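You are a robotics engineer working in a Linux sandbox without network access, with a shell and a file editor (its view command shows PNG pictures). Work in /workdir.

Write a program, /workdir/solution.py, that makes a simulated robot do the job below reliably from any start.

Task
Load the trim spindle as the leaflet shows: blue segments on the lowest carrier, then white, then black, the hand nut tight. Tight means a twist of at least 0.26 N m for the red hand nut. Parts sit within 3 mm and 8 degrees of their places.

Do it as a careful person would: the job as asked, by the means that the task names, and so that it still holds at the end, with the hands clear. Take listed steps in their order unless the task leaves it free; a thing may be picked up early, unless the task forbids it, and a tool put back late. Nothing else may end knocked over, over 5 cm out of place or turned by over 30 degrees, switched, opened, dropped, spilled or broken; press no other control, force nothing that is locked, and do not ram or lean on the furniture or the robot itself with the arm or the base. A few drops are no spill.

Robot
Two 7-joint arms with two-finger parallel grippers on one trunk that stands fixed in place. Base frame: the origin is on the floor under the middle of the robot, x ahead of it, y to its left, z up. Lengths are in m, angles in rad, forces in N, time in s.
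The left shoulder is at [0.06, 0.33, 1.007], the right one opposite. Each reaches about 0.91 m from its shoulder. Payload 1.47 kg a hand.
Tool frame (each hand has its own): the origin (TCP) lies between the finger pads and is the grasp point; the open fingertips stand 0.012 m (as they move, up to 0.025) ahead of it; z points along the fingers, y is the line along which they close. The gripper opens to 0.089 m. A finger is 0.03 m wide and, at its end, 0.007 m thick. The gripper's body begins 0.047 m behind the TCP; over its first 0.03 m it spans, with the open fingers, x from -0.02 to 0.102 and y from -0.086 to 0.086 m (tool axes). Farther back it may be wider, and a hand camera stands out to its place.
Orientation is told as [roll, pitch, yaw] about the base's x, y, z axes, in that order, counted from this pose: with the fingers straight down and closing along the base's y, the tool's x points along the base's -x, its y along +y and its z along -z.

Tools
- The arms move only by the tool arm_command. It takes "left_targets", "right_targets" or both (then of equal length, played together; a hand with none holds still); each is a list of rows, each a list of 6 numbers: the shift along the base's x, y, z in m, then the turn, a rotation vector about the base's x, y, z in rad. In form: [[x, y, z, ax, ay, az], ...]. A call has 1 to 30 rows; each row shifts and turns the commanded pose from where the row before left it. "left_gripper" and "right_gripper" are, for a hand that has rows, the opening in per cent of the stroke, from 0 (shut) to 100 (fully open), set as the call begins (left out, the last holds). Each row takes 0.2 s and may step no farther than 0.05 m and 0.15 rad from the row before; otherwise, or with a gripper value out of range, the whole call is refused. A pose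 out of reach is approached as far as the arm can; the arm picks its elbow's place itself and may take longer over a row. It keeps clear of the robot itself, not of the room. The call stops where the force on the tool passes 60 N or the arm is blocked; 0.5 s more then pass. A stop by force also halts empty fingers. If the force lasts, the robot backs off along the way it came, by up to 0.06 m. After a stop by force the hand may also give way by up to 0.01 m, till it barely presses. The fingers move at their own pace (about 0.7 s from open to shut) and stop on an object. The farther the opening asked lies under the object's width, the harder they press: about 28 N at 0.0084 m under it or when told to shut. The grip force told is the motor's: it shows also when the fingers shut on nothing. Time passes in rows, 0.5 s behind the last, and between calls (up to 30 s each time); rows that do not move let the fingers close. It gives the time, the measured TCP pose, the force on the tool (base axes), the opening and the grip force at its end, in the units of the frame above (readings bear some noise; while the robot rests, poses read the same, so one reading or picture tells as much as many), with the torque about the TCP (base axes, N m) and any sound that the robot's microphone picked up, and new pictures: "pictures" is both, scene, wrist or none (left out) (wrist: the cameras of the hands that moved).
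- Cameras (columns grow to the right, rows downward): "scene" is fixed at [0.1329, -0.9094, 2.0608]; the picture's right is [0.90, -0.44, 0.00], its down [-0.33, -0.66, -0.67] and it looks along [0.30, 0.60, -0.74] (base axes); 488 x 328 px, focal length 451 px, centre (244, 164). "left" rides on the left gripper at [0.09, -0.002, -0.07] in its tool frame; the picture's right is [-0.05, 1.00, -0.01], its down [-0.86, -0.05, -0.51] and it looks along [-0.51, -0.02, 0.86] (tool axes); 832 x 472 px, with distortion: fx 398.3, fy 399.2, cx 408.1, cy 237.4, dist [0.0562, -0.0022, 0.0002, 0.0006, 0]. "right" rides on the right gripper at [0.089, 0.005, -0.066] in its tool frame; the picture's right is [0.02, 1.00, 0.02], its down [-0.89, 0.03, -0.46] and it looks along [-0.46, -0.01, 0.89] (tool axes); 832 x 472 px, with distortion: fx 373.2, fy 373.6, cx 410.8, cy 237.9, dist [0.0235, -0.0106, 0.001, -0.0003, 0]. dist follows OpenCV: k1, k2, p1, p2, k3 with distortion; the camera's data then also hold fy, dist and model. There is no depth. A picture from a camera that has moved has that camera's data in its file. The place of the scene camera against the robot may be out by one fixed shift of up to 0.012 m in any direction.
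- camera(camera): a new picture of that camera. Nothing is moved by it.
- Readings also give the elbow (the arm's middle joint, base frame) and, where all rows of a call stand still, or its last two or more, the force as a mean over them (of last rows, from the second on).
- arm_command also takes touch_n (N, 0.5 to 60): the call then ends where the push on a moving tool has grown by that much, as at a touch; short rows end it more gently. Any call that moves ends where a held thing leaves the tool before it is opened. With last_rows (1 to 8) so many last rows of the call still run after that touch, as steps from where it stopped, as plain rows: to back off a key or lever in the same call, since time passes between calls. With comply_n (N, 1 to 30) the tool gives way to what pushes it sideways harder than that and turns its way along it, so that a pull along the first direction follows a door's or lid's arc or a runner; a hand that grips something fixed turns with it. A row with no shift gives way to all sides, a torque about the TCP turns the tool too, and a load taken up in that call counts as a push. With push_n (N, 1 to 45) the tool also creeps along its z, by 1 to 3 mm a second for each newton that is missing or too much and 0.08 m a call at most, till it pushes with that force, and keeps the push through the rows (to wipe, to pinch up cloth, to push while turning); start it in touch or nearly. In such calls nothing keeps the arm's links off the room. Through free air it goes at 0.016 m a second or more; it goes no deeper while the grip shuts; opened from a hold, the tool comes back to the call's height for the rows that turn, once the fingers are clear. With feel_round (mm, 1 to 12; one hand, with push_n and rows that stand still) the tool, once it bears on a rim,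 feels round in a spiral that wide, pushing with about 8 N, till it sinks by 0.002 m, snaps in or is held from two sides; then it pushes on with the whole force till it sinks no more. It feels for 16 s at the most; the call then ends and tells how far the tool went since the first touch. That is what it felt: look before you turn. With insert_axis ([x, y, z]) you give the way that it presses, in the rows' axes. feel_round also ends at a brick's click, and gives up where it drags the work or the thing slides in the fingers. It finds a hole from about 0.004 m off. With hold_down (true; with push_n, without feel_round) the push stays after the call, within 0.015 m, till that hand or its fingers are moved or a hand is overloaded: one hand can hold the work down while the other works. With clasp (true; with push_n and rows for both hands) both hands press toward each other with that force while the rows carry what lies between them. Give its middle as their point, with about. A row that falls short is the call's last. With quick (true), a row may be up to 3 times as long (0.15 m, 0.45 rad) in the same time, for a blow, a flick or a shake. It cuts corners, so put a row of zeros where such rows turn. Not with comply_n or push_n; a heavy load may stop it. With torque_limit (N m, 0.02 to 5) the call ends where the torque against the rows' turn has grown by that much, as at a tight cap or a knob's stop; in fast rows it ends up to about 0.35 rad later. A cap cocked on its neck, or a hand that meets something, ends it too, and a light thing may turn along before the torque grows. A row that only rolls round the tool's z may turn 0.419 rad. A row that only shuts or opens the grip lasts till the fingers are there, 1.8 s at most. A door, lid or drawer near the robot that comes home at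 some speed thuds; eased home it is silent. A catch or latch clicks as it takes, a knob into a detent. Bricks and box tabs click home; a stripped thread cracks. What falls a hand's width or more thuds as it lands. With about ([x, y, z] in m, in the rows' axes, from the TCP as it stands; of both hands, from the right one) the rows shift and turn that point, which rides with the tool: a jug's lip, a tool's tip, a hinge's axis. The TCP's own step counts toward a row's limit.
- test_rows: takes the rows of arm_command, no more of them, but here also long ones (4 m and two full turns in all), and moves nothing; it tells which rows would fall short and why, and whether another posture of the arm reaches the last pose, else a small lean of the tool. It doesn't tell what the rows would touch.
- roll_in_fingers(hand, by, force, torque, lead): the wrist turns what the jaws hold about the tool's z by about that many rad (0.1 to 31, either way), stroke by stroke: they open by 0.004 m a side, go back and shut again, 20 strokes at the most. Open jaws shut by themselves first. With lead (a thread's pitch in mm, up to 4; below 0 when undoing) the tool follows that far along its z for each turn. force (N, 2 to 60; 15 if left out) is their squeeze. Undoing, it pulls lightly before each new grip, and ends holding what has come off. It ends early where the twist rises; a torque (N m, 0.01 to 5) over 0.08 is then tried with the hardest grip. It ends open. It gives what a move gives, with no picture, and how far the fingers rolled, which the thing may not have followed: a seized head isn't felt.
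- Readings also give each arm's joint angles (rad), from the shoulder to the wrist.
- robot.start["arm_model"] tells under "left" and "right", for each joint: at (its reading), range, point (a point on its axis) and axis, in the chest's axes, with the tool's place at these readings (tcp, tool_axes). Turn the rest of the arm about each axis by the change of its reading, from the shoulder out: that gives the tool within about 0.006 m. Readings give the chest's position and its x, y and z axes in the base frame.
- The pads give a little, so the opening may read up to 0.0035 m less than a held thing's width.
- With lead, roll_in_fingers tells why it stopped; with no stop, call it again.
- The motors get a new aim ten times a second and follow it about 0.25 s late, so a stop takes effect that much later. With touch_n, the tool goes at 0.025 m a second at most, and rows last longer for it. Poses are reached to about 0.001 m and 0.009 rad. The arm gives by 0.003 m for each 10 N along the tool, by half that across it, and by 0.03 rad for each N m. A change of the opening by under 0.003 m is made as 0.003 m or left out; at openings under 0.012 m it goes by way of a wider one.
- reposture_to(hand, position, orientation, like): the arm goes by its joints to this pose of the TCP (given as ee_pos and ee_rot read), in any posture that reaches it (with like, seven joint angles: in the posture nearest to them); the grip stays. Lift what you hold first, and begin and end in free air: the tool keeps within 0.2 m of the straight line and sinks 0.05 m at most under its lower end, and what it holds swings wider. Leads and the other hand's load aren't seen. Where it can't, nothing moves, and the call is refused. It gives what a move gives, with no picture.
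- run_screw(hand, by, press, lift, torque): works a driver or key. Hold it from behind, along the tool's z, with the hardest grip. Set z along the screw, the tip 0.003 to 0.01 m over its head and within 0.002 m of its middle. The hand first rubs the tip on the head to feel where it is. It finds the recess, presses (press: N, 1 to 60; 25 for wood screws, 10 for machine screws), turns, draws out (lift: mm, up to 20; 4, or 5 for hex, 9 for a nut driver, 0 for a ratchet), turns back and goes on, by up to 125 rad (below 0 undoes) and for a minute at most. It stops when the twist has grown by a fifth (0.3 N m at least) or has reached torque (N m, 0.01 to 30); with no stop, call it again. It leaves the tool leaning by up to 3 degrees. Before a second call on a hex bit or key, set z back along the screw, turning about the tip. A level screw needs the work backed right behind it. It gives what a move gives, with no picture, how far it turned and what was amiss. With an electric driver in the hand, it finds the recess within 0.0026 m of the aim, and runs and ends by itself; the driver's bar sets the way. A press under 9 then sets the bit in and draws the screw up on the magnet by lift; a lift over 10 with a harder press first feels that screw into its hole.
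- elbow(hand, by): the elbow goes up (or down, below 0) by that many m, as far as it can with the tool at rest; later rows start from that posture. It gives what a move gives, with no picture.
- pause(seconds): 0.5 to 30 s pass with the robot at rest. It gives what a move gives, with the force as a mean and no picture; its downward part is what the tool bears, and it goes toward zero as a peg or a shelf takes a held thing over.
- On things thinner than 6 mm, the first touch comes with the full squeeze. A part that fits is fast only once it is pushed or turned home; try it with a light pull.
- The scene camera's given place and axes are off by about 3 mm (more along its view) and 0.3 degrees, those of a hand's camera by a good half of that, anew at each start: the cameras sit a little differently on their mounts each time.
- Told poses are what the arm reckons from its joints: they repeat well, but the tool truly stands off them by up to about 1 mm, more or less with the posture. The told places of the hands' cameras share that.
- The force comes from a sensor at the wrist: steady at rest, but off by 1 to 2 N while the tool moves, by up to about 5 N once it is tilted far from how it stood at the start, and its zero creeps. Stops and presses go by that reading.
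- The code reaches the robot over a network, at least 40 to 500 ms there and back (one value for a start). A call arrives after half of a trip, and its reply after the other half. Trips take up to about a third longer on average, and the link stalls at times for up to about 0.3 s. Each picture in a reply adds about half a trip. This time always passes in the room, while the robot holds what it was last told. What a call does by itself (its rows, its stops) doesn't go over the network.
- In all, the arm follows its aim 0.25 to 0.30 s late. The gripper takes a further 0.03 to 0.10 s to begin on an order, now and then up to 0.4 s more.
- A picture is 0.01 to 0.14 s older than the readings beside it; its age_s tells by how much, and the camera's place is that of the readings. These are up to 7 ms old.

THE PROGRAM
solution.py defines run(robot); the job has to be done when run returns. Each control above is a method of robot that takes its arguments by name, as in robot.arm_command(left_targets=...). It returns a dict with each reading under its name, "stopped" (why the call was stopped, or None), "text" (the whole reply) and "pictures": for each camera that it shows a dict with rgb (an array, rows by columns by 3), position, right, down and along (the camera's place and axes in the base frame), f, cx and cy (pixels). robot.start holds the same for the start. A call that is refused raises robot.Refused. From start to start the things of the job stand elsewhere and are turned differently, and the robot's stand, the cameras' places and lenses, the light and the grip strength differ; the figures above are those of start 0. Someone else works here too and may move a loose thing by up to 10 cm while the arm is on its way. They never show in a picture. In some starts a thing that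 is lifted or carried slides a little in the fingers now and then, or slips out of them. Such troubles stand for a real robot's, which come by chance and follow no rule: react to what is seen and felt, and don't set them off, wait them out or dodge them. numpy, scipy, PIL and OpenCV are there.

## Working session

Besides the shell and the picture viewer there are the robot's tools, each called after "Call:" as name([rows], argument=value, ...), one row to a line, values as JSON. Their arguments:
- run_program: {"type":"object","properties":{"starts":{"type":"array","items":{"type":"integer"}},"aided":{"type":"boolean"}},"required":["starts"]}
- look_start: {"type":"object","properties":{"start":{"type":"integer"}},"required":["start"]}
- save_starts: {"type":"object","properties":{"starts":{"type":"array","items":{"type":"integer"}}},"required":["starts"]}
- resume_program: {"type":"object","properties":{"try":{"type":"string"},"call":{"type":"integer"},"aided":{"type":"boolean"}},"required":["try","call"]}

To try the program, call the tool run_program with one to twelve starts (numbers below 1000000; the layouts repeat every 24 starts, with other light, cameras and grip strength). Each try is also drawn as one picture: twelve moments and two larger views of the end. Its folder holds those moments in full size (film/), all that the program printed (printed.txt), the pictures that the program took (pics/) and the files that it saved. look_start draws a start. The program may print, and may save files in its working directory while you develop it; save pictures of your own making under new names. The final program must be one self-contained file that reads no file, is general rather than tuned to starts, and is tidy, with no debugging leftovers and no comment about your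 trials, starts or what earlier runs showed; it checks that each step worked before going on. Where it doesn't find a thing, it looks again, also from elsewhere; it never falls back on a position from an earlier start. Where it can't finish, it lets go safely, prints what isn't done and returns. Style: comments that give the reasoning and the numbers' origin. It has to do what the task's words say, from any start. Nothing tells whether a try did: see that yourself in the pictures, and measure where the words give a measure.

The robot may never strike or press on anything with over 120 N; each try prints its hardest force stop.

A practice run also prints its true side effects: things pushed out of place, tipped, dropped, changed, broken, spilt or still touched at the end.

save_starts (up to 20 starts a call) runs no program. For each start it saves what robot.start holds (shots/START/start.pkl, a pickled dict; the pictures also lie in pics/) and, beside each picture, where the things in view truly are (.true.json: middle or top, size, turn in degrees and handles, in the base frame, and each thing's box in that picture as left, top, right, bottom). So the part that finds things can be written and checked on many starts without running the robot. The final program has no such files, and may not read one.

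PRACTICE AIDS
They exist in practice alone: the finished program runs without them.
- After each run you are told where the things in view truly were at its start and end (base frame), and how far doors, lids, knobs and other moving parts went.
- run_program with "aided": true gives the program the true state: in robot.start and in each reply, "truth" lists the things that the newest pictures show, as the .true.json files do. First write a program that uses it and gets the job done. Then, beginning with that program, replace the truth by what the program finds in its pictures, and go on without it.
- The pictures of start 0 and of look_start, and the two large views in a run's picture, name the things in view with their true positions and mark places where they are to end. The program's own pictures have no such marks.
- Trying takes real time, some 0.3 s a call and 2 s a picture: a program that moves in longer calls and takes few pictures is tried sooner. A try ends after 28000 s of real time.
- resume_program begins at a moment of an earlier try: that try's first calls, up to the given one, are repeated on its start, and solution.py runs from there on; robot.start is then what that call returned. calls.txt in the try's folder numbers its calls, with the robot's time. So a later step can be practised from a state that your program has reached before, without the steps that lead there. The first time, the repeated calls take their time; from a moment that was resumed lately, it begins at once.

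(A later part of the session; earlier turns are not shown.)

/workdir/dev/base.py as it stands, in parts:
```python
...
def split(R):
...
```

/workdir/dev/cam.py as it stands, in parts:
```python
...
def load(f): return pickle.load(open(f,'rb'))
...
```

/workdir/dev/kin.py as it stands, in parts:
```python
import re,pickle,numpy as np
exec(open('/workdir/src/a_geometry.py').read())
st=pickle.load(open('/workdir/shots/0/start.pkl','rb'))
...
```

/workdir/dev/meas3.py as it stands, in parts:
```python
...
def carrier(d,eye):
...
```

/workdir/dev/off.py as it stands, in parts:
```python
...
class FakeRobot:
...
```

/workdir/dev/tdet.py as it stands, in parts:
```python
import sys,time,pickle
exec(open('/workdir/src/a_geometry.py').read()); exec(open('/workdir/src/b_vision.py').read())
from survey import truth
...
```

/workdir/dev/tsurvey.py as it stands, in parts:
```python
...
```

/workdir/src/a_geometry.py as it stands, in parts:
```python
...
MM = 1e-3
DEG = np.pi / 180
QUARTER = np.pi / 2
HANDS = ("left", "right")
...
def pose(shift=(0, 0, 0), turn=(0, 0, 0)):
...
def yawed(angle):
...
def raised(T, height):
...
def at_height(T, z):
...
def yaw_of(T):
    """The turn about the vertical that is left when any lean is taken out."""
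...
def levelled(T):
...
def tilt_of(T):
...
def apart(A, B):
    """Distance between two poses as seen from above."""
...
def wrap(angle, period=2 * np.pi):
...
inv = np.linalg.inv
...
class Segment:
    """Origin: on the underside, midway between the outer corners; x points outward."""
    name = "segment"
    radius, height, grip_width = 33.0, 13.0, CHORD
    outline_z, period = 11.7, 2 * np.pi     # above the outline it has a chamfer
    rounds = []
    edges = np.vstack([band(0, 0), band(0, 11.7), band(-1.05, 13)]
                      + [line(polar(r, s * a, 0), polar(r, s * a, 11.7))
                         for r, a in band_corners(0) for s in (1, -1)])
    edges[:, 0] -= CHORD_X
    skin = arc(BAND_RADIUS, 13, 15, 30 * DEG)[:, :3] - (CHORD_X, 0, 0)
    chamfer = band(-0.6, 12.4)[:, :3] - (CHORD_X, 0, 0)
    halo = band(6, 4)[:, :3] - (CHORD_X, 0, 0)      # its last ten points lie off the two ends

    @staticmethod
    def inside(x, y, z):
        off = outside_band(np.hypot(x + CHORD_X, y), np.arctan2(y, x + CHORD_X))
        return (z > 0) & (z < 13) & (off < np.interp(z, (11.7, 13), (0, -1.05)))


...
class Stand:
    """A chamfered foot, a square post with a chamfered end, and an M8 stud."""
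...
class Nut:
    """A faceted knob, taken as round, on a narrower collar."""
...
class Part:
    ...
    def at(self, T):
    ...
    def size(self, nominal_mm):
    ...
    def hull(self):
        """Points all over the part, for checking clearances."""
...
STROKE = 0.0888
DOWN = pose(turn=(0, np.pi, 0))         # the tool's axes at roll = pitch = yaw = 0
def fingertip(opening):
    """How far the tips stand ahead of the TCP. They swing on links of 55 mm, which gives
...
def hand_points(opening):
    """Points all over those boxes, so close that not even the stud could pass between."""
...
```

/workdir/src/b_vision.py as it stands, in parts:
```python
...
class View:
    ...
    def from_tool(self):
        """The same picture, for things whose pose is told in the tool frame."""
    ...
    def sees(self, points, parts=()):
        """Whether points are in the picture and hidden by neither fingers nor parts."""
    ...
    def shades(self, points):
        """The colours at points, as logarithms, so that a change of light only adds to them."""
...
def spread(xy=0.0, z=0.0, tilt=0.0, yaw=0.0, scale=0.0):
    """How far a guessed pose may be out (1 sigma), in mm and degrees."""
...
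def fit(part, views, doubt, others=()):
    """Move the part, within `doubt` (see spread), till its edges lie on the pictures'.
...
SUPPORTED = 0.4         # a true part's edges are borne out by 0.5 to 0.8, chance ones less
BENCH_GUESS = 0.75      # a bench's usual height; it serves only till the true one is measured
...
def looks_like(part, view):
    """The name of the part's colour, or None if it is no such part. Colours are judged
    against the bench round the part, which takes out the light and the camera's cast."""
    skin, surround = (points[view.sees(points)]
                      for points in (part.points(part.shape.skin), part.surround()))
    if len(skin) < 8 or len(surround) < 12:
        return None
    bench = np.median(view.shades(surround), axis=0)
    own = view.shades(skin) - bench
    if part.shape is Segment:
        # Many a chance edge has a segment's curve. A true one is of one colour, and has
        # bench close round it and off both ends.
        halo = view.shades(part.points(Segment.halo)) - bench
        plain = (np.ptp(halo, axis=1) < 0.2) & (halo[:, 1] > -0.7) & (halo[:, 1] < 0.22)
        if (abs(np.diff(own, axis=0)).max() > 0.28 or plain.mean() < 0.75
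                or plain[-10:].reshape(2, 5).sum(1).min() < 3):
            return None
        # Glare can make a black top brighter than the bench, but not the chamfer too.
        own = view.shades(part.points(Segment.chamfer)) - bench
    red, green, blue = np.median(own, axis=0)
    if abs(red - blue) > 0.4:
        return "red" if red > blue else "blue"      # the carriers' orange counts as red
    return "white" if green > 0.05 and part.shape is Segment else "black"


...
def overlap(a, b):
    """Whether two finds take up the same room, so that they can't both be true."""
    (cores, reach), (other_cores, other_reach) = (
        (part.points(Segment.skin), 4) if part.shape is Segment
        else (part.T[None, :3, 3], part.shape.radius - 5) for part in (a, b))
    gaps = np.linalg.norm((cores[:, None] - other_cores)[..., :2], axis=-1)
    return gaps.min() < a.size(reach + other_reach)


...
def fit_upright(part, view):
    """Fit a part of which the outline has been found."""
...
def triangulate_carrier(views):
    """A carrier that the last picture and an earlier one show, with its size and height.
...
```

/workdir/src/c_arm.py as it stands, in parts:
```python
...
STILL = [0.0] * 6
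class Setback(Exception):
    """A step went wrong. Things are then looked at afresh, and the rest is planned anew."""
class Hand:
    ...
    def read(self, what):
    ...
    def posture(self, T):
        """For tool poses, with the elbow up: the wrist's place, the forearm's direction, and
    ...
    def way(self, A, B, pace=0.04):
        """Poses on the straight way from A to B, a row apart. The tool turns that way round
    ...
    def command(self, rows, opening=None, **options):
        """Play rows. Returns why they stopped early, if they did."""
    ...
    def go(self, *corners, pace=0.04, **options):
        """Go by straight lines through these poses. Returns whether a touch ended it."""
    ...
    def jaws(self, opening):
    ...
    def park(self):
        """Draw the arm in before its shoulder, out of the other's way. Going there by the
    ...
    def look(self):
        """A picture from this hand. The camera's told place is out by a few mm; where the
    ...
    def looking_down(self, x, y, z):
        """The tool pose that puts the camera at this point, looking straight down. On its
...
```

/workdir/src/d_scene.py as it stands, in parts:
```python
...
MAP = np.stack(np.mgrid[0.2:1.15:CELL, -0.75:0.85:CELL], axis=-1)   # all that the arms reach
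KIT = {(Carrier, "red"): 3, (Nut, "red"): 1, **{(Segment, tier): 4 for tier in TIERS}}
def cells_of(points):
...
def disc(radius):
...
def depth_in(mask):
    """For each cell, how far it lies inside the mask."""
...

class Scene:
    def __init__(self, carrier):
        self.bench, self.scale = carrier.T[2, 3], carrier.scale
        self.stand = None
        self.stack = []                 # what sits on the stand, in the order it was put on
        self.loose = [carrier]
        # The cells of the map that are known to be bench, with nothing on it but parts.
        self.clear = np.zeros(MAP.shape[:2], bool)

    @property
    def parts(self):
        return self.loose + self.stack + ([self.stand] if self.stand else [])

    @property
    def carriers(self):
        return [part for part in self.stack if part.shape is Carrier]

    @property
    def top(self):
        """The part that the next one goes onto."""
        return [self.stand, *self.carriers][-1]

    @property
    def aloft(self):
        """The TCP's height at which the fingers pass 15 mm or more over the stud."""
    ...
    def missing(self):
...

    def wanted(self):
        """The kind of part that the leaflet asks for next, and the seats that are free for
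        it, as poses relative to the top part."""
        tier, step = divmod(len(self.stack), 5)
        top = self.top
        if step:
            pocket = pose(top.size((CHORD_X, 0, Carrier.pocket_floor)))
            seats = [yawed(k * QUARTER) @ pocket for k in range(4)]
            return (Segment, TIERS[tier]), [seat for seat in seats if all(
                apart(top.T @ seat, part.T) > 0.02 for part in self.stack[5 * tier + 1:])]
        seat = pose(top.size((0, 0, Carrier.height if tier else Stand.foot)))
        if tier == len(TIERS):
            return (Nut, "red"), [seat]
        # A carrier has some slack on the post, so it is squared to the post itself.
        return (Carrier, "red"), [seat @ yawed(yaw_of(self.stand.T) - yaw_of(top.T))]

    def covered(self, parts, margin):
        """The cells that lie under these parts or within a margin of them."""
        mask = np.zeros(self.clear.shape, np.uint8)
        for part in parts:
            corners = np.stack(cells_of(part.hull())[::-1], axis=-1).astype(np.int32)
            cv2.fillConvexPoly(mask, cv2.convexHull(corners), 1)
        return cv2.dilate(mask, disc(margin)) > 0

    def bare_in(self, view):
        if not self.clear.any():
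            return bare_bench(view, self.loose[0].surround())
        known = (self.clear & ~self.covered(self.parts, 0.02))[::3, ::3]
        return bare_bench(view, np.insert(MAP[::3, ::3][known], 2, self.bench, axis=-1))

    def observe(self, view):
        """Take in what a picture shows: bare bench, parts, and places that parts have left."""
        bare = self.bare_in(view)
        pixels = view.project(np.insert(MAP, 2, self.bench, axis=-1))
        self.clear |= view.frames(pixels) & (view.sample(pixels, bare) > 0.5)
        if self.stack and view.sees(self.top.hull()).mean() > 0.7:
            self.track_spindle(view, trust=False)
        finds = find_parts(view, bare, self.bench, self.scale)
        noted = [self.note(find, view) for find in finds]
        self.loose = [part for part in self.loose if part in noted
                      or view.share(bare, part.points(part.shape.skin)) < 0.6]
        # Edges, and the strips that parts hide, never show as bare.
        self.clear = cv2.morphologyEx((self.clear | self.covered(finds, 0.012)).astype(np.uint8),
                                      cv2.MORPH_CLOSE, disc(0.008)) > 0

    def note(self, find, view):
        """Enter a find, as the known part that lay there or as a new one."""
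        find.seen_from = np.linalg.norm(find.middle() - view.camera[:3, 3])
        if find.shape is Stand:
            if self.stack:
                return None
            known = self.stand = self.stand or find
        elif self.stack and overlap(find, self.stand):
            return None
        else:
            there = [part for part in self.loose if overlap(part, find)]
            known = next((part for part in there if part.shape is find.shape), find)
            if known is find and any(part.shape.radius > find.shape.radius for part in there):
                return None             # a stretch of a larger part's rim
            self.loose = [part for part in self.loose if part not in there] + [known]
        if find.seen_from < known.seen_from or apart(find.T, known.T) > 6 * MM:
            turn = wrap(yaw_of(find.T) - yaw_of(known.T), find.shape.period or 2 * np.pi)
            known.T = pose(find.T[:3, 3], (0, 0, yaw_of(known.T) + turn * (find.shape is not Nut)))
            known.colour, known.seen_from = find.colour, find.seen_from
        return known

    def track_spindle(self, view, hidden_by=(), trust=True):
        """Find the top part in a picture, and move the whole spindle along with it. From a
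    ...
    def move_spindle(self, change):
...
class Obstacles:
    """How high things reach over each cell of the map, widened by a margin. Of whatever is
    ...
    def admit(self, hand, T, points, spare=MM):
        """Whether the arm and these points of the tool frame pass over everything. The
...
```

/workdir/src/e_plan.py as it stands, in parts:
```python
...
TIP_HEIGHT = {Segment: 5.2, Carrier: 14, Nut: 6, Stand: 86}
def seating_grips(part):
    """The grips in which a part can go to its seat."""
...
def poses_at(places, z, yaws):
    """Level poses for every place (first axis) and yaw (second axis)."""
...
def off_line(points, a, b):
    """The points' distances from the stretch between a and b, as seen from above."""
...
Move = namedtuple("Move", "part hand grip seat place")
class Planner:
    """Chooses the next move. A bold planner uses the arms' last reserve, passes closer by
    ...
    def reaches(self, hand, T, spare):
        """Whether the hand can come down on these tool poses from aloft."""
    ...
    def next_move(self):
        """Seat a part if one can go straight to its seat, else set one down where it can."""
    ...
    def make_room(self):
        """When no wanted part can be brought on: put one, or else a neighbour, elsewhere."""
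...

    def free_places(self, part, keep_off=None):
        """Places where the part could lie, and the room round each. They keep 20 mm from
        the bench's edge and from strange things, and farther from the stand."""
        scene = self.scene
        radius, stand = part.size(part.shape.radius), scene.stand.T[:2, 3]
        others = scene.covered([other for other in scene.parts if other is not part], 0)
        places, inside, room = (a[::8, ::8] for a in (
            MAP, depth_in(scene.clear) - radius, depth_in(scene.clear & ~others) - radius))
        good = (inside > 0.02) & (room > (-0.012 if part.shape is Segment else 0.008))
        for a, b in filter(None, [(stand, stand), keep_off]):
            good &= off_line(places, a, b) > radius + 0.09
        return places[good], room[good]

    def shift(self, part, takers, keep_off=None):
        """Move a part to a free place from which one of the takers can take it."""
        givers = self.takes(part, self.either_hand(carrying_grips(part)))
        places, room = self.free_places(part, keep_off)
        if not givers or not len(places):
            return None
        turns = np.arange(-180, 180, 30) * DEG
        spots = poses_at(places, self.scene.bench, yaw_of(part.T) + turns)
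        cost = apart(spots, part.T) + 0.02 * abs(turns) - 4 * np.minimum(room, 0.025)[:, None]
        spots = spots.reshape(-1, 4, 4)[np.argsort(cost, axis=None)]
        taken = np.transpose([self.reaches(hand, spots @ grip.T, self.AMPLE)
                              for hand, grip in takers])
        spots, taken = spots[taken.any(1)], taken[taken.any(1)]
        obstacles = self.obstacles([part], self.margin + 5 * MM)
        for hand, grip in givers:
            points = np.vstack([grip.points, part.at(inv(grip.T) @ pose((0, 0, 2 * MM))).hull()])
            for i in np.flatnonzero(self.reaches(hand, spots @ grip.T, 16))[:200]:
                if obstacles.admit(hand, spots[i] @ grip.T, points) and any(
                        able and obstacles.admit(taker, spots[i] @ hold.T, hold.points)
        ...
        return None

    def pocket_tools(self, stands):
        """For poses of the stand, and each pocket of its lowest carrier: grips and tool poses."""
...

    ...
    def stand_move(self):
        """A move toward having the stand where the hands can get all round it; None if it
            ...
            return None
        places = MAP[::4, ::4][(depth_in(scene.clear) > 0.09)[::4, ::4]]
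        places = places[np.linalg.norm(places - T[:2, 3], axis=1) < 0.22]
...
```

View /workdir/dev/m2.png

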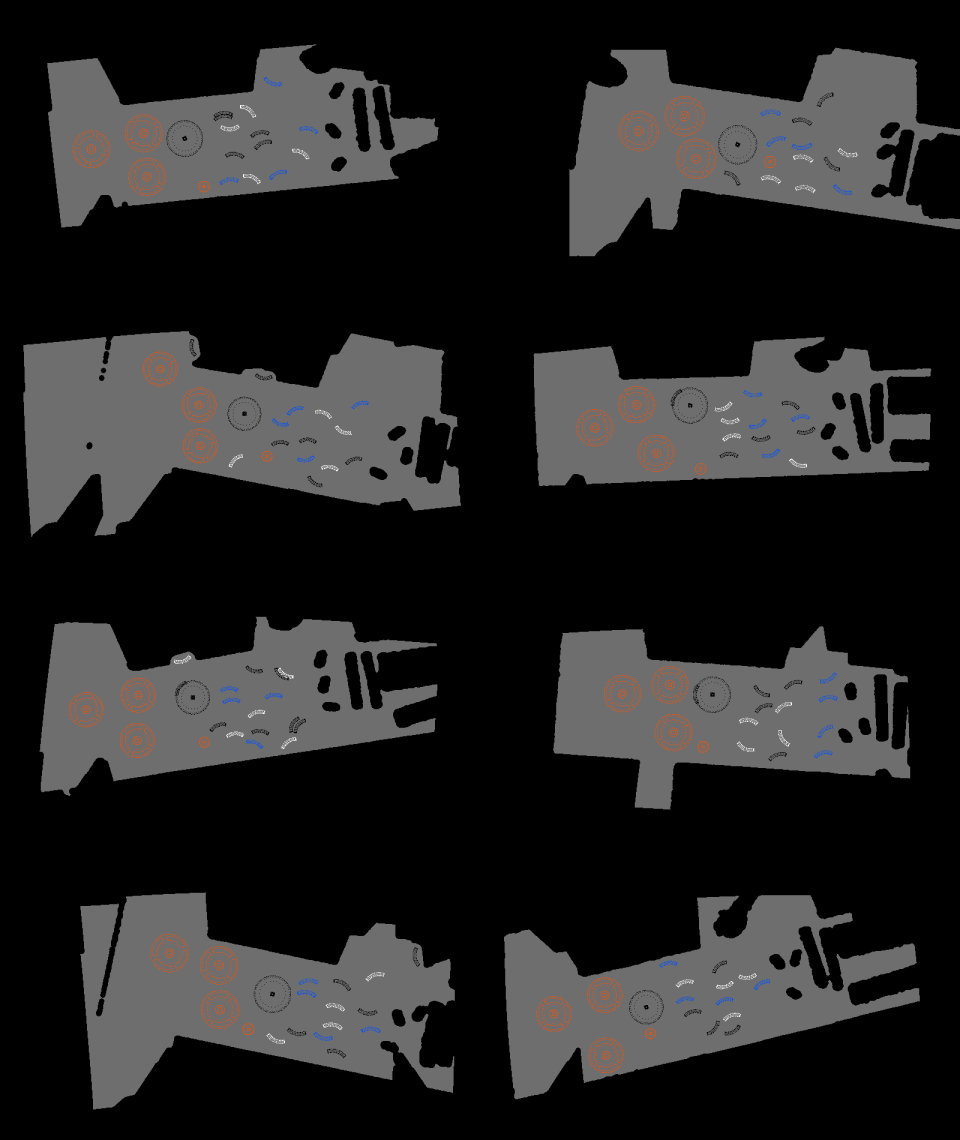

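```bash
cd /workdir && python - <<'E'
s=open('src/b_vision.py').read()
i=s.index("        # Many a chance edge"); j=s.index("    red, green, blue = np.median(own")
s=s[:i]+'''        # Many a chance edge has a segment's curve. A true one is of one colour, and on each
        # of its four sides it stands out from bench that lies close round it.
        even = abs(np.diff(own, axis=0)).max() < 0.28
        # Glare can make a black top brighter than the bench, but not the chamfer too.
        own, halo = (view.shades(part.points(p)) - bench for p in (Segment.chamfer, Segment.halo))
        distinct = ((np.ptp(halo, axis=1) < 0.2) & (halo[:, 1] > -0.7) & (halo[:, 1] < 0.22)
                    & (abs(own - halo).max(1) > 0.15))
        if not even or min(side.mean() for side in np.split(distinct, (16, 32, 37))) < 0.55:
            return None
'''+s[j:]
s=s.replace("(part.points(Segment.skin), 4)","(part.points(Segment.skin), 5.5)")
open('src/b_vision.py','w').write(s)
s=open('src/a_geometry.py').read()
s=s.replace("      # its last ten points lie off the two ends","")
open('src/a_geometry.py','w').write(s)
s=open('src/d_scene.py').read()
s=s.replace('''            known = self.stand = self.stand or find
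        elif self.stack and overlap(find, self.stand):''','''            known = self.stand = self.stand or find
            self.loose = [part for part in self.loose if not overlap(part, find)]
        elif self.stand and overlap(find, self.stand):''')
s=s.replace('''        self.clear = np.zeros(MAP.shape[:2], bool)
''','''        self.clear = np.zeros(MAP.shape[:2], bool)
        self.footprints = []            # points over which parts have stood
''')
s=s.replace('''    def covered(self, parts, margin):
        """The cells that lie under these parts or within a margin of them."""
        mask = np.zeros(self.clear.shape, np.uint8)
        for part in parts:
            corners = np.stack(cells_of(part.hull())[::-1], axis=-1).astype(np.int32)
            cv2.fillConvexPoly(mask, cv2.convexHull(corners), 1)
        return cv2.dilate(mask, disc(margin)) > 0
''','''    def work_area(self):
        """The clear cells among the parts. Beyond them a wall might pass for bench."""
        return self.clear & enclosed([np.vstack(self.footprints)], 0.02)
''')
s=s.replace('''class Scene:''','''def enclosed(clouds, margin):
    """The cells that lie within a margin of any of these clouds' convex outlines."""
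    mask = np.zeros(MAP.shape[:2], np.uint8)
    for points in clouds:
        corners = np.stack(cells_of(points)[::-1], axis=-1).astype(np.int32)
        cv2.fillConvexPoly(mask, cv2.convexHull(corners), 1)
    return cv2.dilate(mask, disc(margin)) > 0


def covered(parts, margin):
    return enclosed([part.hull() for part in parts], margin)


class Scene:''')
s=s.replace("self.covered(","covered(")
s=s.replace('''        # Edges, and the strips''','''        self.footprints += [find.hull()[::8] for find in finds]
        # Edges, and the strips''')
open('src/d_scene.py','w').write(s)
s=open('src/e_plan.py').read()
i=s.index("    def free_places"); j=s.index("    def shift(")
s=s[:i]+'''    def free_places(self, part, keep_off=None):
        """Places where the part could lie, and the room round each. They keep 20 mm from
        the bench's edge and from strange things, and 30 mm from the stand."""
        scene = self.scene
        radius, stand, area = part.size(part.shape.radius), scene.stand.T[:2, 3], scene.work_area()
        others = covered([other for other in scene.parts if other is not part], 0)
        places, inside, room = (a[::8, ::8] for a in (
            MAP, depth_in(area) - radius, depth_in(area & ~others) - radius))
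        # A segment is slim, and fits where its circle would not.
        good = (inside > 0.02) & (room > (-0.012 if part.shape is Segment else 0.008))
        for a, b in filter(None, [(stand, stand), keep_off]):
            good &= off_line(places, a, b) > radius + 0.09
        return places[good], room[good]

'''+s[j:]
s=s.replace("(depth_in(scene.clear) > 0.09)","(depth_in(scene.work_area()) > 0.075)")
open('src/e_plan.py','w').write(s)
E
cat > src/f_job.py <<'E'
# ----------------------------------------------------------------------------- the job

# Where each camera looks straight down from, as (ahead, inward) from its shoulder. From
# 0.4 m up, the first round covers all that the arms reach; the second sees it from elsewhere.
LOOKOUTS = ([(0.54, 0.01), (0.70, 0.02), (0.70, 0.25), (0.54, 0.25)],
            [(0.48, 0.12), (0.62, 0.30), (0.77, 0.14), (0.64, -0.04)])
TIGHT = 0.36            # N m: the 0.26 asked for, and a margin for the sensor's error
PATIENCE = 12           # setbacks in a row, or moves without a part seated, before giving up


class Unfinished(Exception):
    """There is no way on."""


class Job:
    def __init__(self, robot):
        self.robot = robot
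        self.hands = [Hand(robot, name) for name in HANDS]
        self.scene = None
        self.tight = False

    # ----- getting about

    def make_way_for(self, hand):
        for other in self.hands:
            if other is not hand:
                other.park()

    def route(self, hand, goal, lowest, opening):
        """The corners of a way up, across and down to the goal. The way across runs as low
        as is clear, so that a part that slips out has not far to fall."""
        scene, start = self.scene, hand.T
        points = np.vstack([hand_points(opening), *([hand.held.hull()] if hand.held else [])])
        ways = [[at_height(T, max(z, T[2, 3])) for T in (start, goal)]
                for z in np.arange(lowest, scene.aloft + 0.1, 0.015)]
        for slope in (Obstacles.STEEP, Obstacles.GENTLE):
            obstacles = Obstacles(scene, scene.parts, 14 * MM, slope)
            for A, B in ways:
                across = hand.way(A, B, 0.02)
                if (all(obstacles.admit(hand, T, points, 8 * MM) for T in across)
                        and hand.reaches(np.array(across), -4).all()):
                    return A, B, goal
        return *(at_height(T, max(scene.aloft, T[2, 3])) for T in (start, goal)), goal

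    def fly(self, hand, goal):
        """Take the empty hand, fully open, to a pose aloft."""
        self.make_way_for(hand)
        hand.go(*self.route(hand, goal, self.scene.aloft, STROKE), opening=STROKE)

    def carry(self, hand, place):
        """Bring the held part to a pose in free air. Near the spindle, which someone may have
        moved since it was last seen, the hand feels its way."""
        scene, goal = self.scene, place @ inv(hand.held.T)
        lowest = max(hand.T[2, 3] + 0.025, goal[2, 3])
        hand.go(*self.route(hand, goal, lowest, round(hand.read("width"), 3)), pace=0.03)

    def rise(self, hand):
        if hand.T[2, 3] < self.scene.aloft - 5 * MM:
            hand.go(at_height(hand.T, self.scene.aloft))

    # ----- looking

    def lookouts(self, spots, bench):
        for hand in sorted(self.hands, key=lambda hand: hand.parked):
            self.make_way_for(hand)
            x, y, _ = hand.shoulder
            for ahead, inward in spots:
                hand.go(hand.looking_down(x + ahead, y - np.sign(y) * inward, bench + 0.39))
                yield hand, hand.look()

    def get_acquainted(self):
        """Find the parts, their scale and the bench's height."""
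        for hand in self.hands:
            hand.park()
        views = []
        for spots in LOOKOUTS:
            for hand, view in self.lookouts(spots, BENCH_GUESS):
                views.append(view)
                if self.scene:
                    self.scene.observe(view)
                elif len(views) > 1 and (carrier := triangulate_carrier(views)):
                    self.scene = Scene(carrier)
                    for earlier in views[::-1]:
                        self.scene.observe(earlier)
            if self.scene and self.scene.stand and not self.scene.missing():
                break
        if not self.scene or not self.scene.stand:
            raise Unfinished("the stand and its carriers are not to be seen")
        self.scene.rescale(self.feel_bench(hand), views)

    def feel_bench(self, hand):
        """The bench's height, by a light touch at the roomiest place in reach."""
        scene, opening = self.scene, 0.02
        room = depth_in(scene.work_area() & ~covered(scene.parts, 0))[::8, ::8].ravel()
        tools = poses_at(MAP[::8, ::8].reshape(-1, 2), scene.bench + fingertip(opening), [np.pi])
        obstacles = Obstacles(scene, scene.parts, 10 * MM, Obstacles.STEEP)
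        tried = []
        for T in tools[np.argsort(-room)[:300], 0] @ DOWN:
            if (hand.reaches(at_height(T, scene.aloft), 30) and all(apart(T, U) > 0.04 for U in tried)
                    and obstacles.admit(hand, raised(T, 2 * MM), hand_points(opening))):
                tried.append(T)
                self.fly(hand, at_height(T, scene.aloft))
                hand.go(raised(T, 0.04), opening=opening, pace=0.025)
                touched = hand.go(raised(T, -0.01), touch_n=3, pace=0.005)
                height = hand.T[2, 3] - fingertip(opening)
                self.rise(hand)
                if touched and abs(height - scene.bench) < 6 * MM:     # else it met a part
                    return height
        return scene.bench

    def search(self, found):
        """Look over the bench from one place after the other, till found() holds."""
        for spots in LOOKOUTS:
            for _, view in self.lookouts(spots, self.scene.bench):
                self.scene.observe(view)
                if found():
                    return True
        return False

    def inspect_spindle(self):
        """Look at the spindle from aloft, across a corner of its post. This tells how the
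        post is turned, and whether the top carrier's segments are still in their pockets."""
        scene = self.scene
        tools = [at_height(scene.stand.T @ yawed((k + 0.5) * QUARTER) @ pose((-0.02, 0, 0)) @ DOWN,
                           scene.aloft) for k in range(4)]
        choices = [(hand, T) for hand in self.hands for T in tools if hand.reaches(T, 5)]
        if not choices:
            raise Setback("the stand is out of reach")
        hand, T = min(choices, key=lambda c: 9 * c[0].parked + len(c[0].way(c[0].T, c[1])))
        self.fly(hand, T)
        view = hand.look()
        before = scene.stand.T
        if not scene.track_spindle(view) or apart(before, scene.stand.T) > 0.01:
            raise Setback("the stand has been moved")
        post = scene.stand.at(scene.stand.T)
        fit_upright(post, view, scene.stack)
        turn = wrap(yaw_of(post.T) - yaw_of(scene.stand.T), QUARTER)
        if not scene.stack or abs(turn) < 6 * DEG:      # the carriers' slack allows no more
            scene.stand.T, scene.stand.seen_from = scene.stand.T @ yawed(turn), 0
        for part in scene.top_tier:
            others = [other for other in scene.parts if other is not part]
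            if view.sees(part.points(Segment.skin), others).mean() > 0.9:
                self.check_seated(part, view)

    def check_seated(self, part, view):
        """Take a part off the books of the spindle unless the picture shows it in its seat.
        On a pocket's rim a segment would stand 3 mm high, or lean by 10 degrees or more."""
        scene, seen = self.scene, part.at(part.T)
        others = [other for other in [scene.stand, *scene.stack] if other is not part]
        doubt = (spread(xy=1.5, z=2, tilt=4, yaw=3) if part.shape is Segment
                 else spread(xy=1, z=5, tilt=1, yaw=3 * (part.shape is Carrier)))
        there = fit(seen, [view], doubt, others) > SUPPORTED - 0.1
        off = inv(part.T) @ seen.T
        self.log("seated", part, there, off)
        if there and apart(seen.T, part.T) < 2.6 * MM and off[2, 3] < 2 * MM and tilt_of(off) < 6 * DEG:
            if part.shape is Carrier:
                part.T = at_height(levelled(seen.T), part.T[2, 3])
            return
        scene.stack.remove(part)
        if there:
            scene.loose.append(seen.at(levelled(seen.T)))
        raise Setback(f"the {part} is not in its seat")

    # ----- handling

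    def take(self, move):
        """Look at a part once more from above, and grip it."""
        scene, (part, hand, grip) = self.scene, move[:3]
        planned, colour = part.T, part.colour
        self.fly(hand, at_height(planned @ grip.approach, scene.aloft))
        view = hand.look()
        scene.observe(view)
        seen = part.at(part.T)
        others = [other for other in [scene.stand, *scene.stack] if other is not part]
        if part in scene.loose and fit_upright(seen, view, others) < SUPPORTED - 0.05:
            scene.loose.remove(part)
        if (part not in scene.parts or part.colour != colour or apart(seen.T, planned) > 6 * MM
                or abs(yaw_of(inv(planned) @ seen.T)) > 8 * DEG):
            raise Setback(f"the {part} is not where it was")
        part.T = seen.T
        goal = part.T @ grip.approach
        above = part.size(part.shape.height - TIP_HEIGHT[part.shape]) + 0.015
        hand.go(raised(goal, above), opening=grip.opening, pace=0.025)
        if hand.go(goal, touch_n=6, pace=0.005) and hand.T[2, 3] > goal[2, 3] + 2 * MM:
            raise Setback(f"the fingers met something on their way to the {part}")
        hand.jaws(0)
        if abs(hand.read("width") - grip.width) > 4 * MM:
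            hand.jaws(grip.opening)
            raise Setback(f"the fingers have no proper hold of the {part}")
        held = inv(hand.T) @ goal @ inv(grip.T)
        held[1, 3] = inv(grip.T)[1, 3]  # the jaws have centred it
        if part in scene.loose:
            scene.loose.remove(part)
            hand.held = part.at(held)

    def let_go(self, hand):
        """Open the fingers just clear of the part. Returns it, where it then is."""
        part, hand.held = hand.held.at(hand.T @ hand.held.T), None
        hand.jaws(hand.read("width") + 8 * MM)
        return part

    def look_at_held(self, hand):
        """A picture, in which the held part is found anew: it may have slid in the fingers."""
        view, held = hand.look(), hand.held
        turns = held.shape is not Nut
        still, slid = held.at(held.T), held.at(held.T)
        supports = [fit(still, [view.from_tool()], spread(xy=1.2, z=0.6, tilt=1, yaw=2 * turns)),
                    fit(slid, [view.from_tool()], spread(xy=3, z=3, tilt=5, yaw=4 * turns)) - 0.03]
        hand.held = (still, slid)[np.argmax(supports)]
        self.log("held", held, np.round(supports, 2), inv(held.T) @ hand.held.T)
        return view

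    def set_down(self, hand, place):
        self.carry(hand, raised(place, 0.025))
        self.look_at_held(hand)
        goal = place @ inv(hand.held.T)
        hand.go(raised(goal, -4 * MM), touch_n=4, pace=0.005)
        part = self.let_go(hand)
        self.scene.loose.append(part.at(at_height(levelled(part.T), self.scene.bench)))
        self.rise(hand)

    def slide_stand(self, move):
        """The stand weighs about what a hand may lift, so it is slid. Raising the hand by
        2.5 mm takes some 8 N, half its weight, off the bench."""
        hand = move.hand
        self.take(move)
        before = hand.T
        goal = at_height(move.place @ move.grip.T, before[2, 3])
        try:
            hand.go(raised(before, 2.5 * MM))
            hand.go(raised(goal, 2.5 * MM), touch_n=25, pace=0.005)
            hand.go(at_height(hand.T, before[2, 3]))
        finally:
            hand.jaws(move.grip.opening)
        self.scene.move_spindle(at_height(levelled(hand.T @ inv(before) @ move.part.T),
                                          move.part.T[2, 3]) @ inv(move.part.T))
        self.rise(hand)

    def line_up(self, hand, seat, height):
        """Hold the part at this height over its seat, by a picture that shows both. Returns
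        the tool's pose for the part in its seat."""
        scene = self.scene
        self.carry(hand, raised(scene.top.T @ seat, height))
        for _ in range(3):
            view, before = self.look_at_held(hand), scene.top.T
            found = scene.track_spindle(view, [hand.held.at(hand.T @ hand.held.T)])
            self.log("top", scene.top, found, inv(before) @ scene.top.T)
            if not found or apart(before, scene.top.T) > 8 * MM:
                raise Setback("the stand has been moved")
            goal = scene.top.T @ seat @ inv(hand.held.T)
            if tilt_of(hand.T @ hand.held.T) > 12 * DEG or apart(goal, hand.T) > 12 * MM:
                raise Setback(f"the {hand.held} has slid too far in the fingers")
            if apart(goal, hand.T) < 3 * MM and tilt_of(hand.T @ hand.held.T) < 2 * DEG:
                break
            hand.go(raised(goal, height), touch_n=8)
        return goal

    def seat_segment(self, hand, seat):
        goal = self.line_up(hand, seat, 0.02)
        # The arm's error is alike through one descent, so the second leg makes it good.
        if not hand.go(raised(goal, 9 * MM), touch_n=4, pace=0.004):
            self.log("at9", hand.held, "", inv(goal) @ hand.T)
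            hand.go(raised(goal, 5.5 * MM), raised(goal, -3 * MM), touch_n=4, pace=0.002)
        self.log("down", hand.held, hand.reading["stopped"] is not None, inv(goal) @ hand.T)
        if hand.T[2, 3] - goal[2, 3] > 6 * MM:
            raise Setback(f"the {hand.held} met something over its pocket")
        if hand.T[2, 3] - goal[2, 3] > 1.7 * MM:        # half the pocket's depth
            hand.command([STILL] * 2, push_n=5, feel_round=3, insert_axis=[0, 0, -1])
            self.log("felt", hand.held, hand.reading["stopped"], inv(goal) @ hand.T)
        self.leave_seated(hand, seat, 0.03)

    def seat_carrier(self, hand, seat):
        stand = self.scene.stand
        stud_top, shoulder = stand.points([(0, 0, Stand.height), (0, 0, Stand.shoulder)])[:, 2]
        seat_z = (self.scene.top.T @ seat)[2, 3]
        goal = self.line_up(hand, seat, stud_top - seat_z + 0.01)
        # The stud would meet the palm, 47 mm behind the TCP, before the lowest carrier is
        # home. That one slides the last bit down the post by itself.
        end = at_height(goal, max(goal[2, 3] - 2 * MM, stud_top - 0.044))
        if not hand.go(raised(goal, shoulder - seat_z + 6 * MM), touch_n=6, pace=0.005):
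            hand.go(raised(goal, shoulder - seat_z + 2 * MM), end, touch_n=8, pace=0.005)
        for twist in (0, 0, 4, -8):     # it may catch on the stud, and again on the post's end
            self.log("down", hand.held, hand.reading["stopped"], inv(goal) @ hand.T)
            if hand.T[2, 3] < end[2, 3] + 8 * MM:
                return self.leave_seated(hand, seat, self.scene.aloft - hand.T[2, 3])
            if twist:
                hand.command([[0, 0, 2 * MM, 0, 0, twist * DEG]])
            hand.command([STILL] * 2, push_n=8, feel_round=4, insert_axis=[0, 0, -1])
        raise Setback("the carrier doesn't go down the post")

    def leave_seated(self, hand, seat, height):
        """Let go, back off by this height, and see that the part sits."""
        scene, top = self.scene, self.scene.top
        part = self.let_go(hand).at(top.T @ seat)
        hand.go(raised(hand.T, height))
        view = hand.look()
        if part.shape is not Carrier:
            scene.track_spindle(view, [part])
        part.T = top.T @ seat
        scene.stack.append(part)
        self.check_seated(part, view)
        self.rise(hand)

    def seat_nut(self, hand, seat):
        stud = self.scene.stand.points((0, 0, Stand.height))[2] - (self.scene.top.T @ seat)[2, 3]
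        goal = self.line_up(hand, seat, stud + 0.01)
        hand.go(raised(goal, stud + 3 * MM), goal, touch_n=3, pace=0.003)
        self.log("down", hand.held, hand.reading["stopped"], inv(goal) @ hand.T)
        hand.command([STILL] * 2, push_n=6, feel_round=3)
        self.log("felt", hand.held, hand.reading["stopped"], inv(goal) @ hand.T)
        nut, hand.held = hand.held, None
        for _ in range(6):              # each call makes nearly three of at most twelve turns
            hand.reading = self.robot.roll_in_fingers(hand=hand.name, by=30, lead=Nut.pitch, torque=0.15)
            self.log("roll", nut, (hand.reading["stopped"], hand.reading.get("fingers rolled")), inv(goal) @ hand.T)
            if hand.reading["stopped"]:
                break
        hand.go(raised(hand.T, 0.03))
        view = hand.look()
        nut = nut.at(self.scene.top.T @ seat)
        self.scene.stack.append(nut)
        self.scene.track_spindle(view)
        self.check_seated(nut, view)
        self.rise(hand)

    def tighten(self):
        """Turn the nut till the twist is reached. The stand is loose and would turn along,
        so the hand presses it onto the bench meanwhile."""
        scene, nut = self.scene, self.scene.stack[-1]
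        choices = [(hand, grip) for grip in seating_grips(nut) for hand in self.hands
                   if hand.reaches(at_height(nut.T @ grip.T, scene.aloft), 5)]
        hand, grip = min(choices, key=lambda c: 9 * c[0].parked + abs(c[0].posture(nut.T @ c[1].T)[2] - 1))
        self.take(Move(nut, hand, grip, None, None))
        for push in (15, 25, 35):
            hand.command([STILL] * 3, push_n=push, hold_down=True)
            before = hand.read("wrist_torque")[2]
            self.log("pre", nut, (hand.reading["stopped"], before, hand.read("force")), inv(nut.T @ grip.T) @ hand.T)
            stopped = hand.command([[0, 0, 0, 0, 0, -0.025]] * 30, push_n=push, torque_limit=TIGHT)
            self.log("tighten", nut, (stopped, hand.read("wrist_torque"), hand.read("force")), inv(nut.T @ grip.T) @ hand.T)
            if stopped:
                self.tight = True
                break
        hand.jaws(grip.opening)
        hand.go(raised(hand.T, 0.05))

    # ----- the whole

    def plan(self):
        scene = self.scene
        kind, _ = scene.wanted()

        def in_sight():
            return any((part.shape, part.colour) == kind for part in scene.loose)

        if not in_sight() and not self.search(in_sight):
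            raise Unfinished(f"no {kind[1]} {kind[0].name} is to be found")
        careful, bold = (Planner(scene, self.hands, bold) for bold in (False, True))
        move = (careful.stand_move() or bold.stand_move() or careful.next_move()
                or bold.next_move() or bold.make_room())
        if not move:
            raise Unfinished(f"no {kind[1]} {kind[0].name} can be brought to its seat")
        return move

    def step(self):
        scene = self.scene
        if len(scene.stack) == sum(KIT.values()):
            return self.tighten()
        move = self.plan()
        if move.seat is not None and move.part.shape is not Segment:
            self.inspect_spindle()
            move = self.plan()
        self.log_move(move)
        if move.part not in scene.loose:
            return self.slide_stand(move)
        self.take(move)
        if move.seat is None:
            return self.set_down(move.hand, move.place)
        seating = {Segment: self.seat_segment, Carrier: self.seat_carrier, Nut: self.seat_nut}
        seating[move.part.shape](move.hand, move.seat)

    def recover(self):
        """After a setback: empty the hands, take them aloft, and find everything again."""
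        for hand in self.hands:
            self.rise(hand)
            if hand.held:
                self.set_down(hand, Planner(self.scene, self.hands, True).resting_place(hand))
        self.scene.forget_sightings()
        self.search(self.scene.complete)

    def work(self):
        self.get_acquainted()
        best, idle, upset = 0, 0, False
        while not self.tight:
            try:
                if upset:
                    self.recover()
                    upset = False
                self.step()
            except (Setback, self.robot.Refused) as setback:
                print(f"Setback: {setback}.")
                upset = True
            idle = 0 if len(self.scene.stack) > best else idle + 1
            best = max(best, len(self.scene.stack))
            if idle > PATIENCE:
                raise Unfinished("too many tries have brought nothing")


def run(robot):
    job = Job(robot)
    try:
        job.work()
        print("The spindle is loaded and its nut is tight.")
    except (Unfinished, Setback, robot.Refused) as reason:
        print(f"Not finished: {reason}.")
    for hand in job.hands:
        hand.park()
E
python - <<'E'
s=open('/workdir/src/d_scene.py').read()
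s=s.replace('''    @property
    def aloft(self):''','''    @property
    def top_tier(self):
        """The segments on the top carrier."""
        above = self.stack[self.stack.index(self.top) + 1:] if self.stack else []
        return [part for part in above if part.shape is Segment]

    @property
    def aloft(self):''')
s=s.replace("for part in self.stack[5 * tier + 1:])]","for part in self.top_tier)]")
s=s.replace('''    def wanted(self):''','''    def forget_sightings(self):
        for part in self.parts:
            part.seen_from = np.inf

    def complete(self):
        """Whether the stand has been seen since then, and no part is unaccounted for."""
        return self.stand.seen_from < np.inf and not self.missing()

    def wanted(self):''')
s=s.replace('''            self.track_spindle(view, trust=False)
''','''            if self.track_spindle(view, trust=False):
                self.stand.seen_from = 0
''')
open('/workdir/src/d_scene.py','w').write(s)
s=open('/workdir/src/e_plan.py').read()
s=s.replace('''    def pocket_tools(self''','''    def resting_place(self, hand):
        """The nearest good place for the part that a hand holds."""
        held, tool = hand.held, inv(hand.held.T)
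        now = hand.T @ held.T
        places, room = self.free_places(held)
        spots = poses_at(places, self.scene.bench, yaw_of(now) + np.array([0, -1, 1]))
        cost = apart(spots, now) + (0, 0.05, 0.05) - 4 * np.minimum(room, 0.025)[:, None]
        spots = spots.reshape(-1, 4, 4)[np.argsort(cost, axis=None)]
        obstacles = self.obstacles([], 8 * MM)
        points = np.vstack([hand_points(hand.read("width") + 8 * MM), held.hull()])
        for spot in spots[self.reaches(hand, spots @ tool, 10)]:
            if obstacles.admit(hand, raised(spot @ tool, 4 * MM), points):
                return spot
        raise Setback(f"there is no room to set the {held} down")

    def pocket_tools(self''')
open('/workdir/src/e_plan.py','w').write(s)
E
cat > dev/tplan.py <<'E'
from off import *
def simulate(S,s,verbose=True):
    hands=[Hand(FakeRobot(s),n) for n in HANDS]; out=[]; t0=time.time()
    for h in hands: h.parked=True
    for it in range(60):
        if len(S.stack)==16: break
        careful,bold=Planner(S,hands,False),Planner(S,hands,True)
        for tag,f in (('S',careful.stand_move),('S!',bold.stand_move),('',careful.next_move),('!',bold.next_move),('ROOM',bold.make_room)):
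            m=f()
            if m: break
        else: out.append('STUCK '+str([(str(p),p.T[:2,3],round(yaw_of(p.T)/DEG)) for p in S.loose if (p.shape,p.colour)==S.wanted()[0]])+str(S.stand.T[:2,3])); break
        for h in hands: h.parked=h is not m.hand
        nm=(m.part.colour[:3] if m.part.shape is Segment else m.part.shape.name[:3])
        if m.part not in S.loose: out.append(f'{tag}SLIDE{m.hand.name[0]}{m.grip.lean/DEG:.0f}({apart(m.place,m.part.T)*1e3:.0f}mm,{yaw_of(m.place@inv(m.part.T))/DEG:.0f})'); S.move_spindle(m.place@inv(m.part.T))
        elif m.seat is None: out.append(f'{tag}>{nm}.{m.hand.name[0]}{m.grip.lean/DEG:.0f}{"x" if m.grip.width<.02 else ""}{"t" if m.grip.twist else ""}'); m.part.T=m.place
        else: out.append(f'{tag}{nm.upper()}.{m.hand.name[0]}'); S.loose.remove(m.part); m.part.T=S.top.T@m.seat; S.stack.append(m.part)
    if verbose or len(S.stack)<16 or len(out)>33 or any('ROOM' in o for o in out): print(s,len(out),round(time.time()-t0),' '.join(out),flush=True)
    return len(S.stack)==16
if __name__=='__main__':
    for f in sorted(glob.glob('scene*.pkl')): simulate(pickle.load(open(f,'rb')),int(f[5:-4]))
E
cd dev && OMP_NUM_THREADS=1 python tsurvey.py | grep -v "dz\|nut" && OMP_NUM_THREADS=1 timeout 400 python tplan.py
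```

```text
   17 [] mean [-0.105  0.051 -0.075] max [0.957 1.378 1.148] stand [0.236 0.108 0.964] 12.6
   17 [] mean [ 0.989  1.029 -0.211] max [2.325 3.234 3.025] stand [ 1.536  1.074 -3.025] 14.8
   17 [] mean [2.181 0.465 0.046] max [3.577 1.397 2.167] stand [0.751 0.172 2.167] 13.8
   16 [(<class 'off.Segment'>, 'black')] mean [ 1.025 -0.223 -0.117] max [2.258 1.738 1.41 ] stand [1.144 0.558 1.23 ] 12.1
   16 [(<class 'off.Segment'>, 'white')] mean [ 0.389 -0.266  0.016] max [1.86  1.489 0.733] stand [ 1.012 -0.104  0.7  ] 11.9
   17 [] mean [-0.3    0.663  0.857] max [ 2.032  1.968 14.87 ] stand [ 0.564  0.359 14.87 ] 12.6
   17 [] mean [-0.135  0.962 -0.061] max [1.224 1.743 4.523] stand [ 0.015  1.57  -4.523] 13.3
   17 [] mean [ 0.334  0.008 -0.174] max [3.264 1.616 2.053] stand [-0.296 -0.472  2.053] 11.7Traceback (most recent call last):
  File "/workdir/dev/tplan.py", line 20, in <module>
    for f in sorted(glob.glob('scene*.pkl')): simulate(pickle.load(open(f,'rb')),int(f[5:-4]))
                                              ~~~~~~~~^^^^^^^^^^^^^^^^^^^^^^^^^^^^^^^^^^^^^^^^
  File "/workdir/dev/tplan.py", line 9, in simulate
    m=f()
  File "/workdir/src/e_plan.py", line 247, in stand_move
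    if move := self.put_aside(scene.loose[k], T, goals[i, j]):
               ~~~~~~~~~~~~~~^^^^^^^^^^^^^^^^^^^^^^^^^^^^^^^^
  File "/workdir/src/e_plan.py", line 140, in put_aside
    return self.shift(part, self.either_hand(upright[::3]), (A[:2, 3], B[:2, 3]))
           ~~~~~~~~~~^^^^^^^^^^^^^^^^^^^^^^^^^^^^^^^^^^^^^^^^^^^^^^^^^^^^^^^^^^^^
  File "/workdir/src/e_plan.py", line 158, in shift
    givers = self.takes(part, self.either_hand(carrying_grips(part)))
  File "/workdir/src/e_plan.py", line 91, in takes
    obstacles = self.obstacles([part, *self.scene.stack * on_spindle])
                                       ~~~~~~~~~~~~~~~~~^~~~~~~~~~~~
TypeError: can't multiply sequence by non-int of type 'numpy.bool'
```

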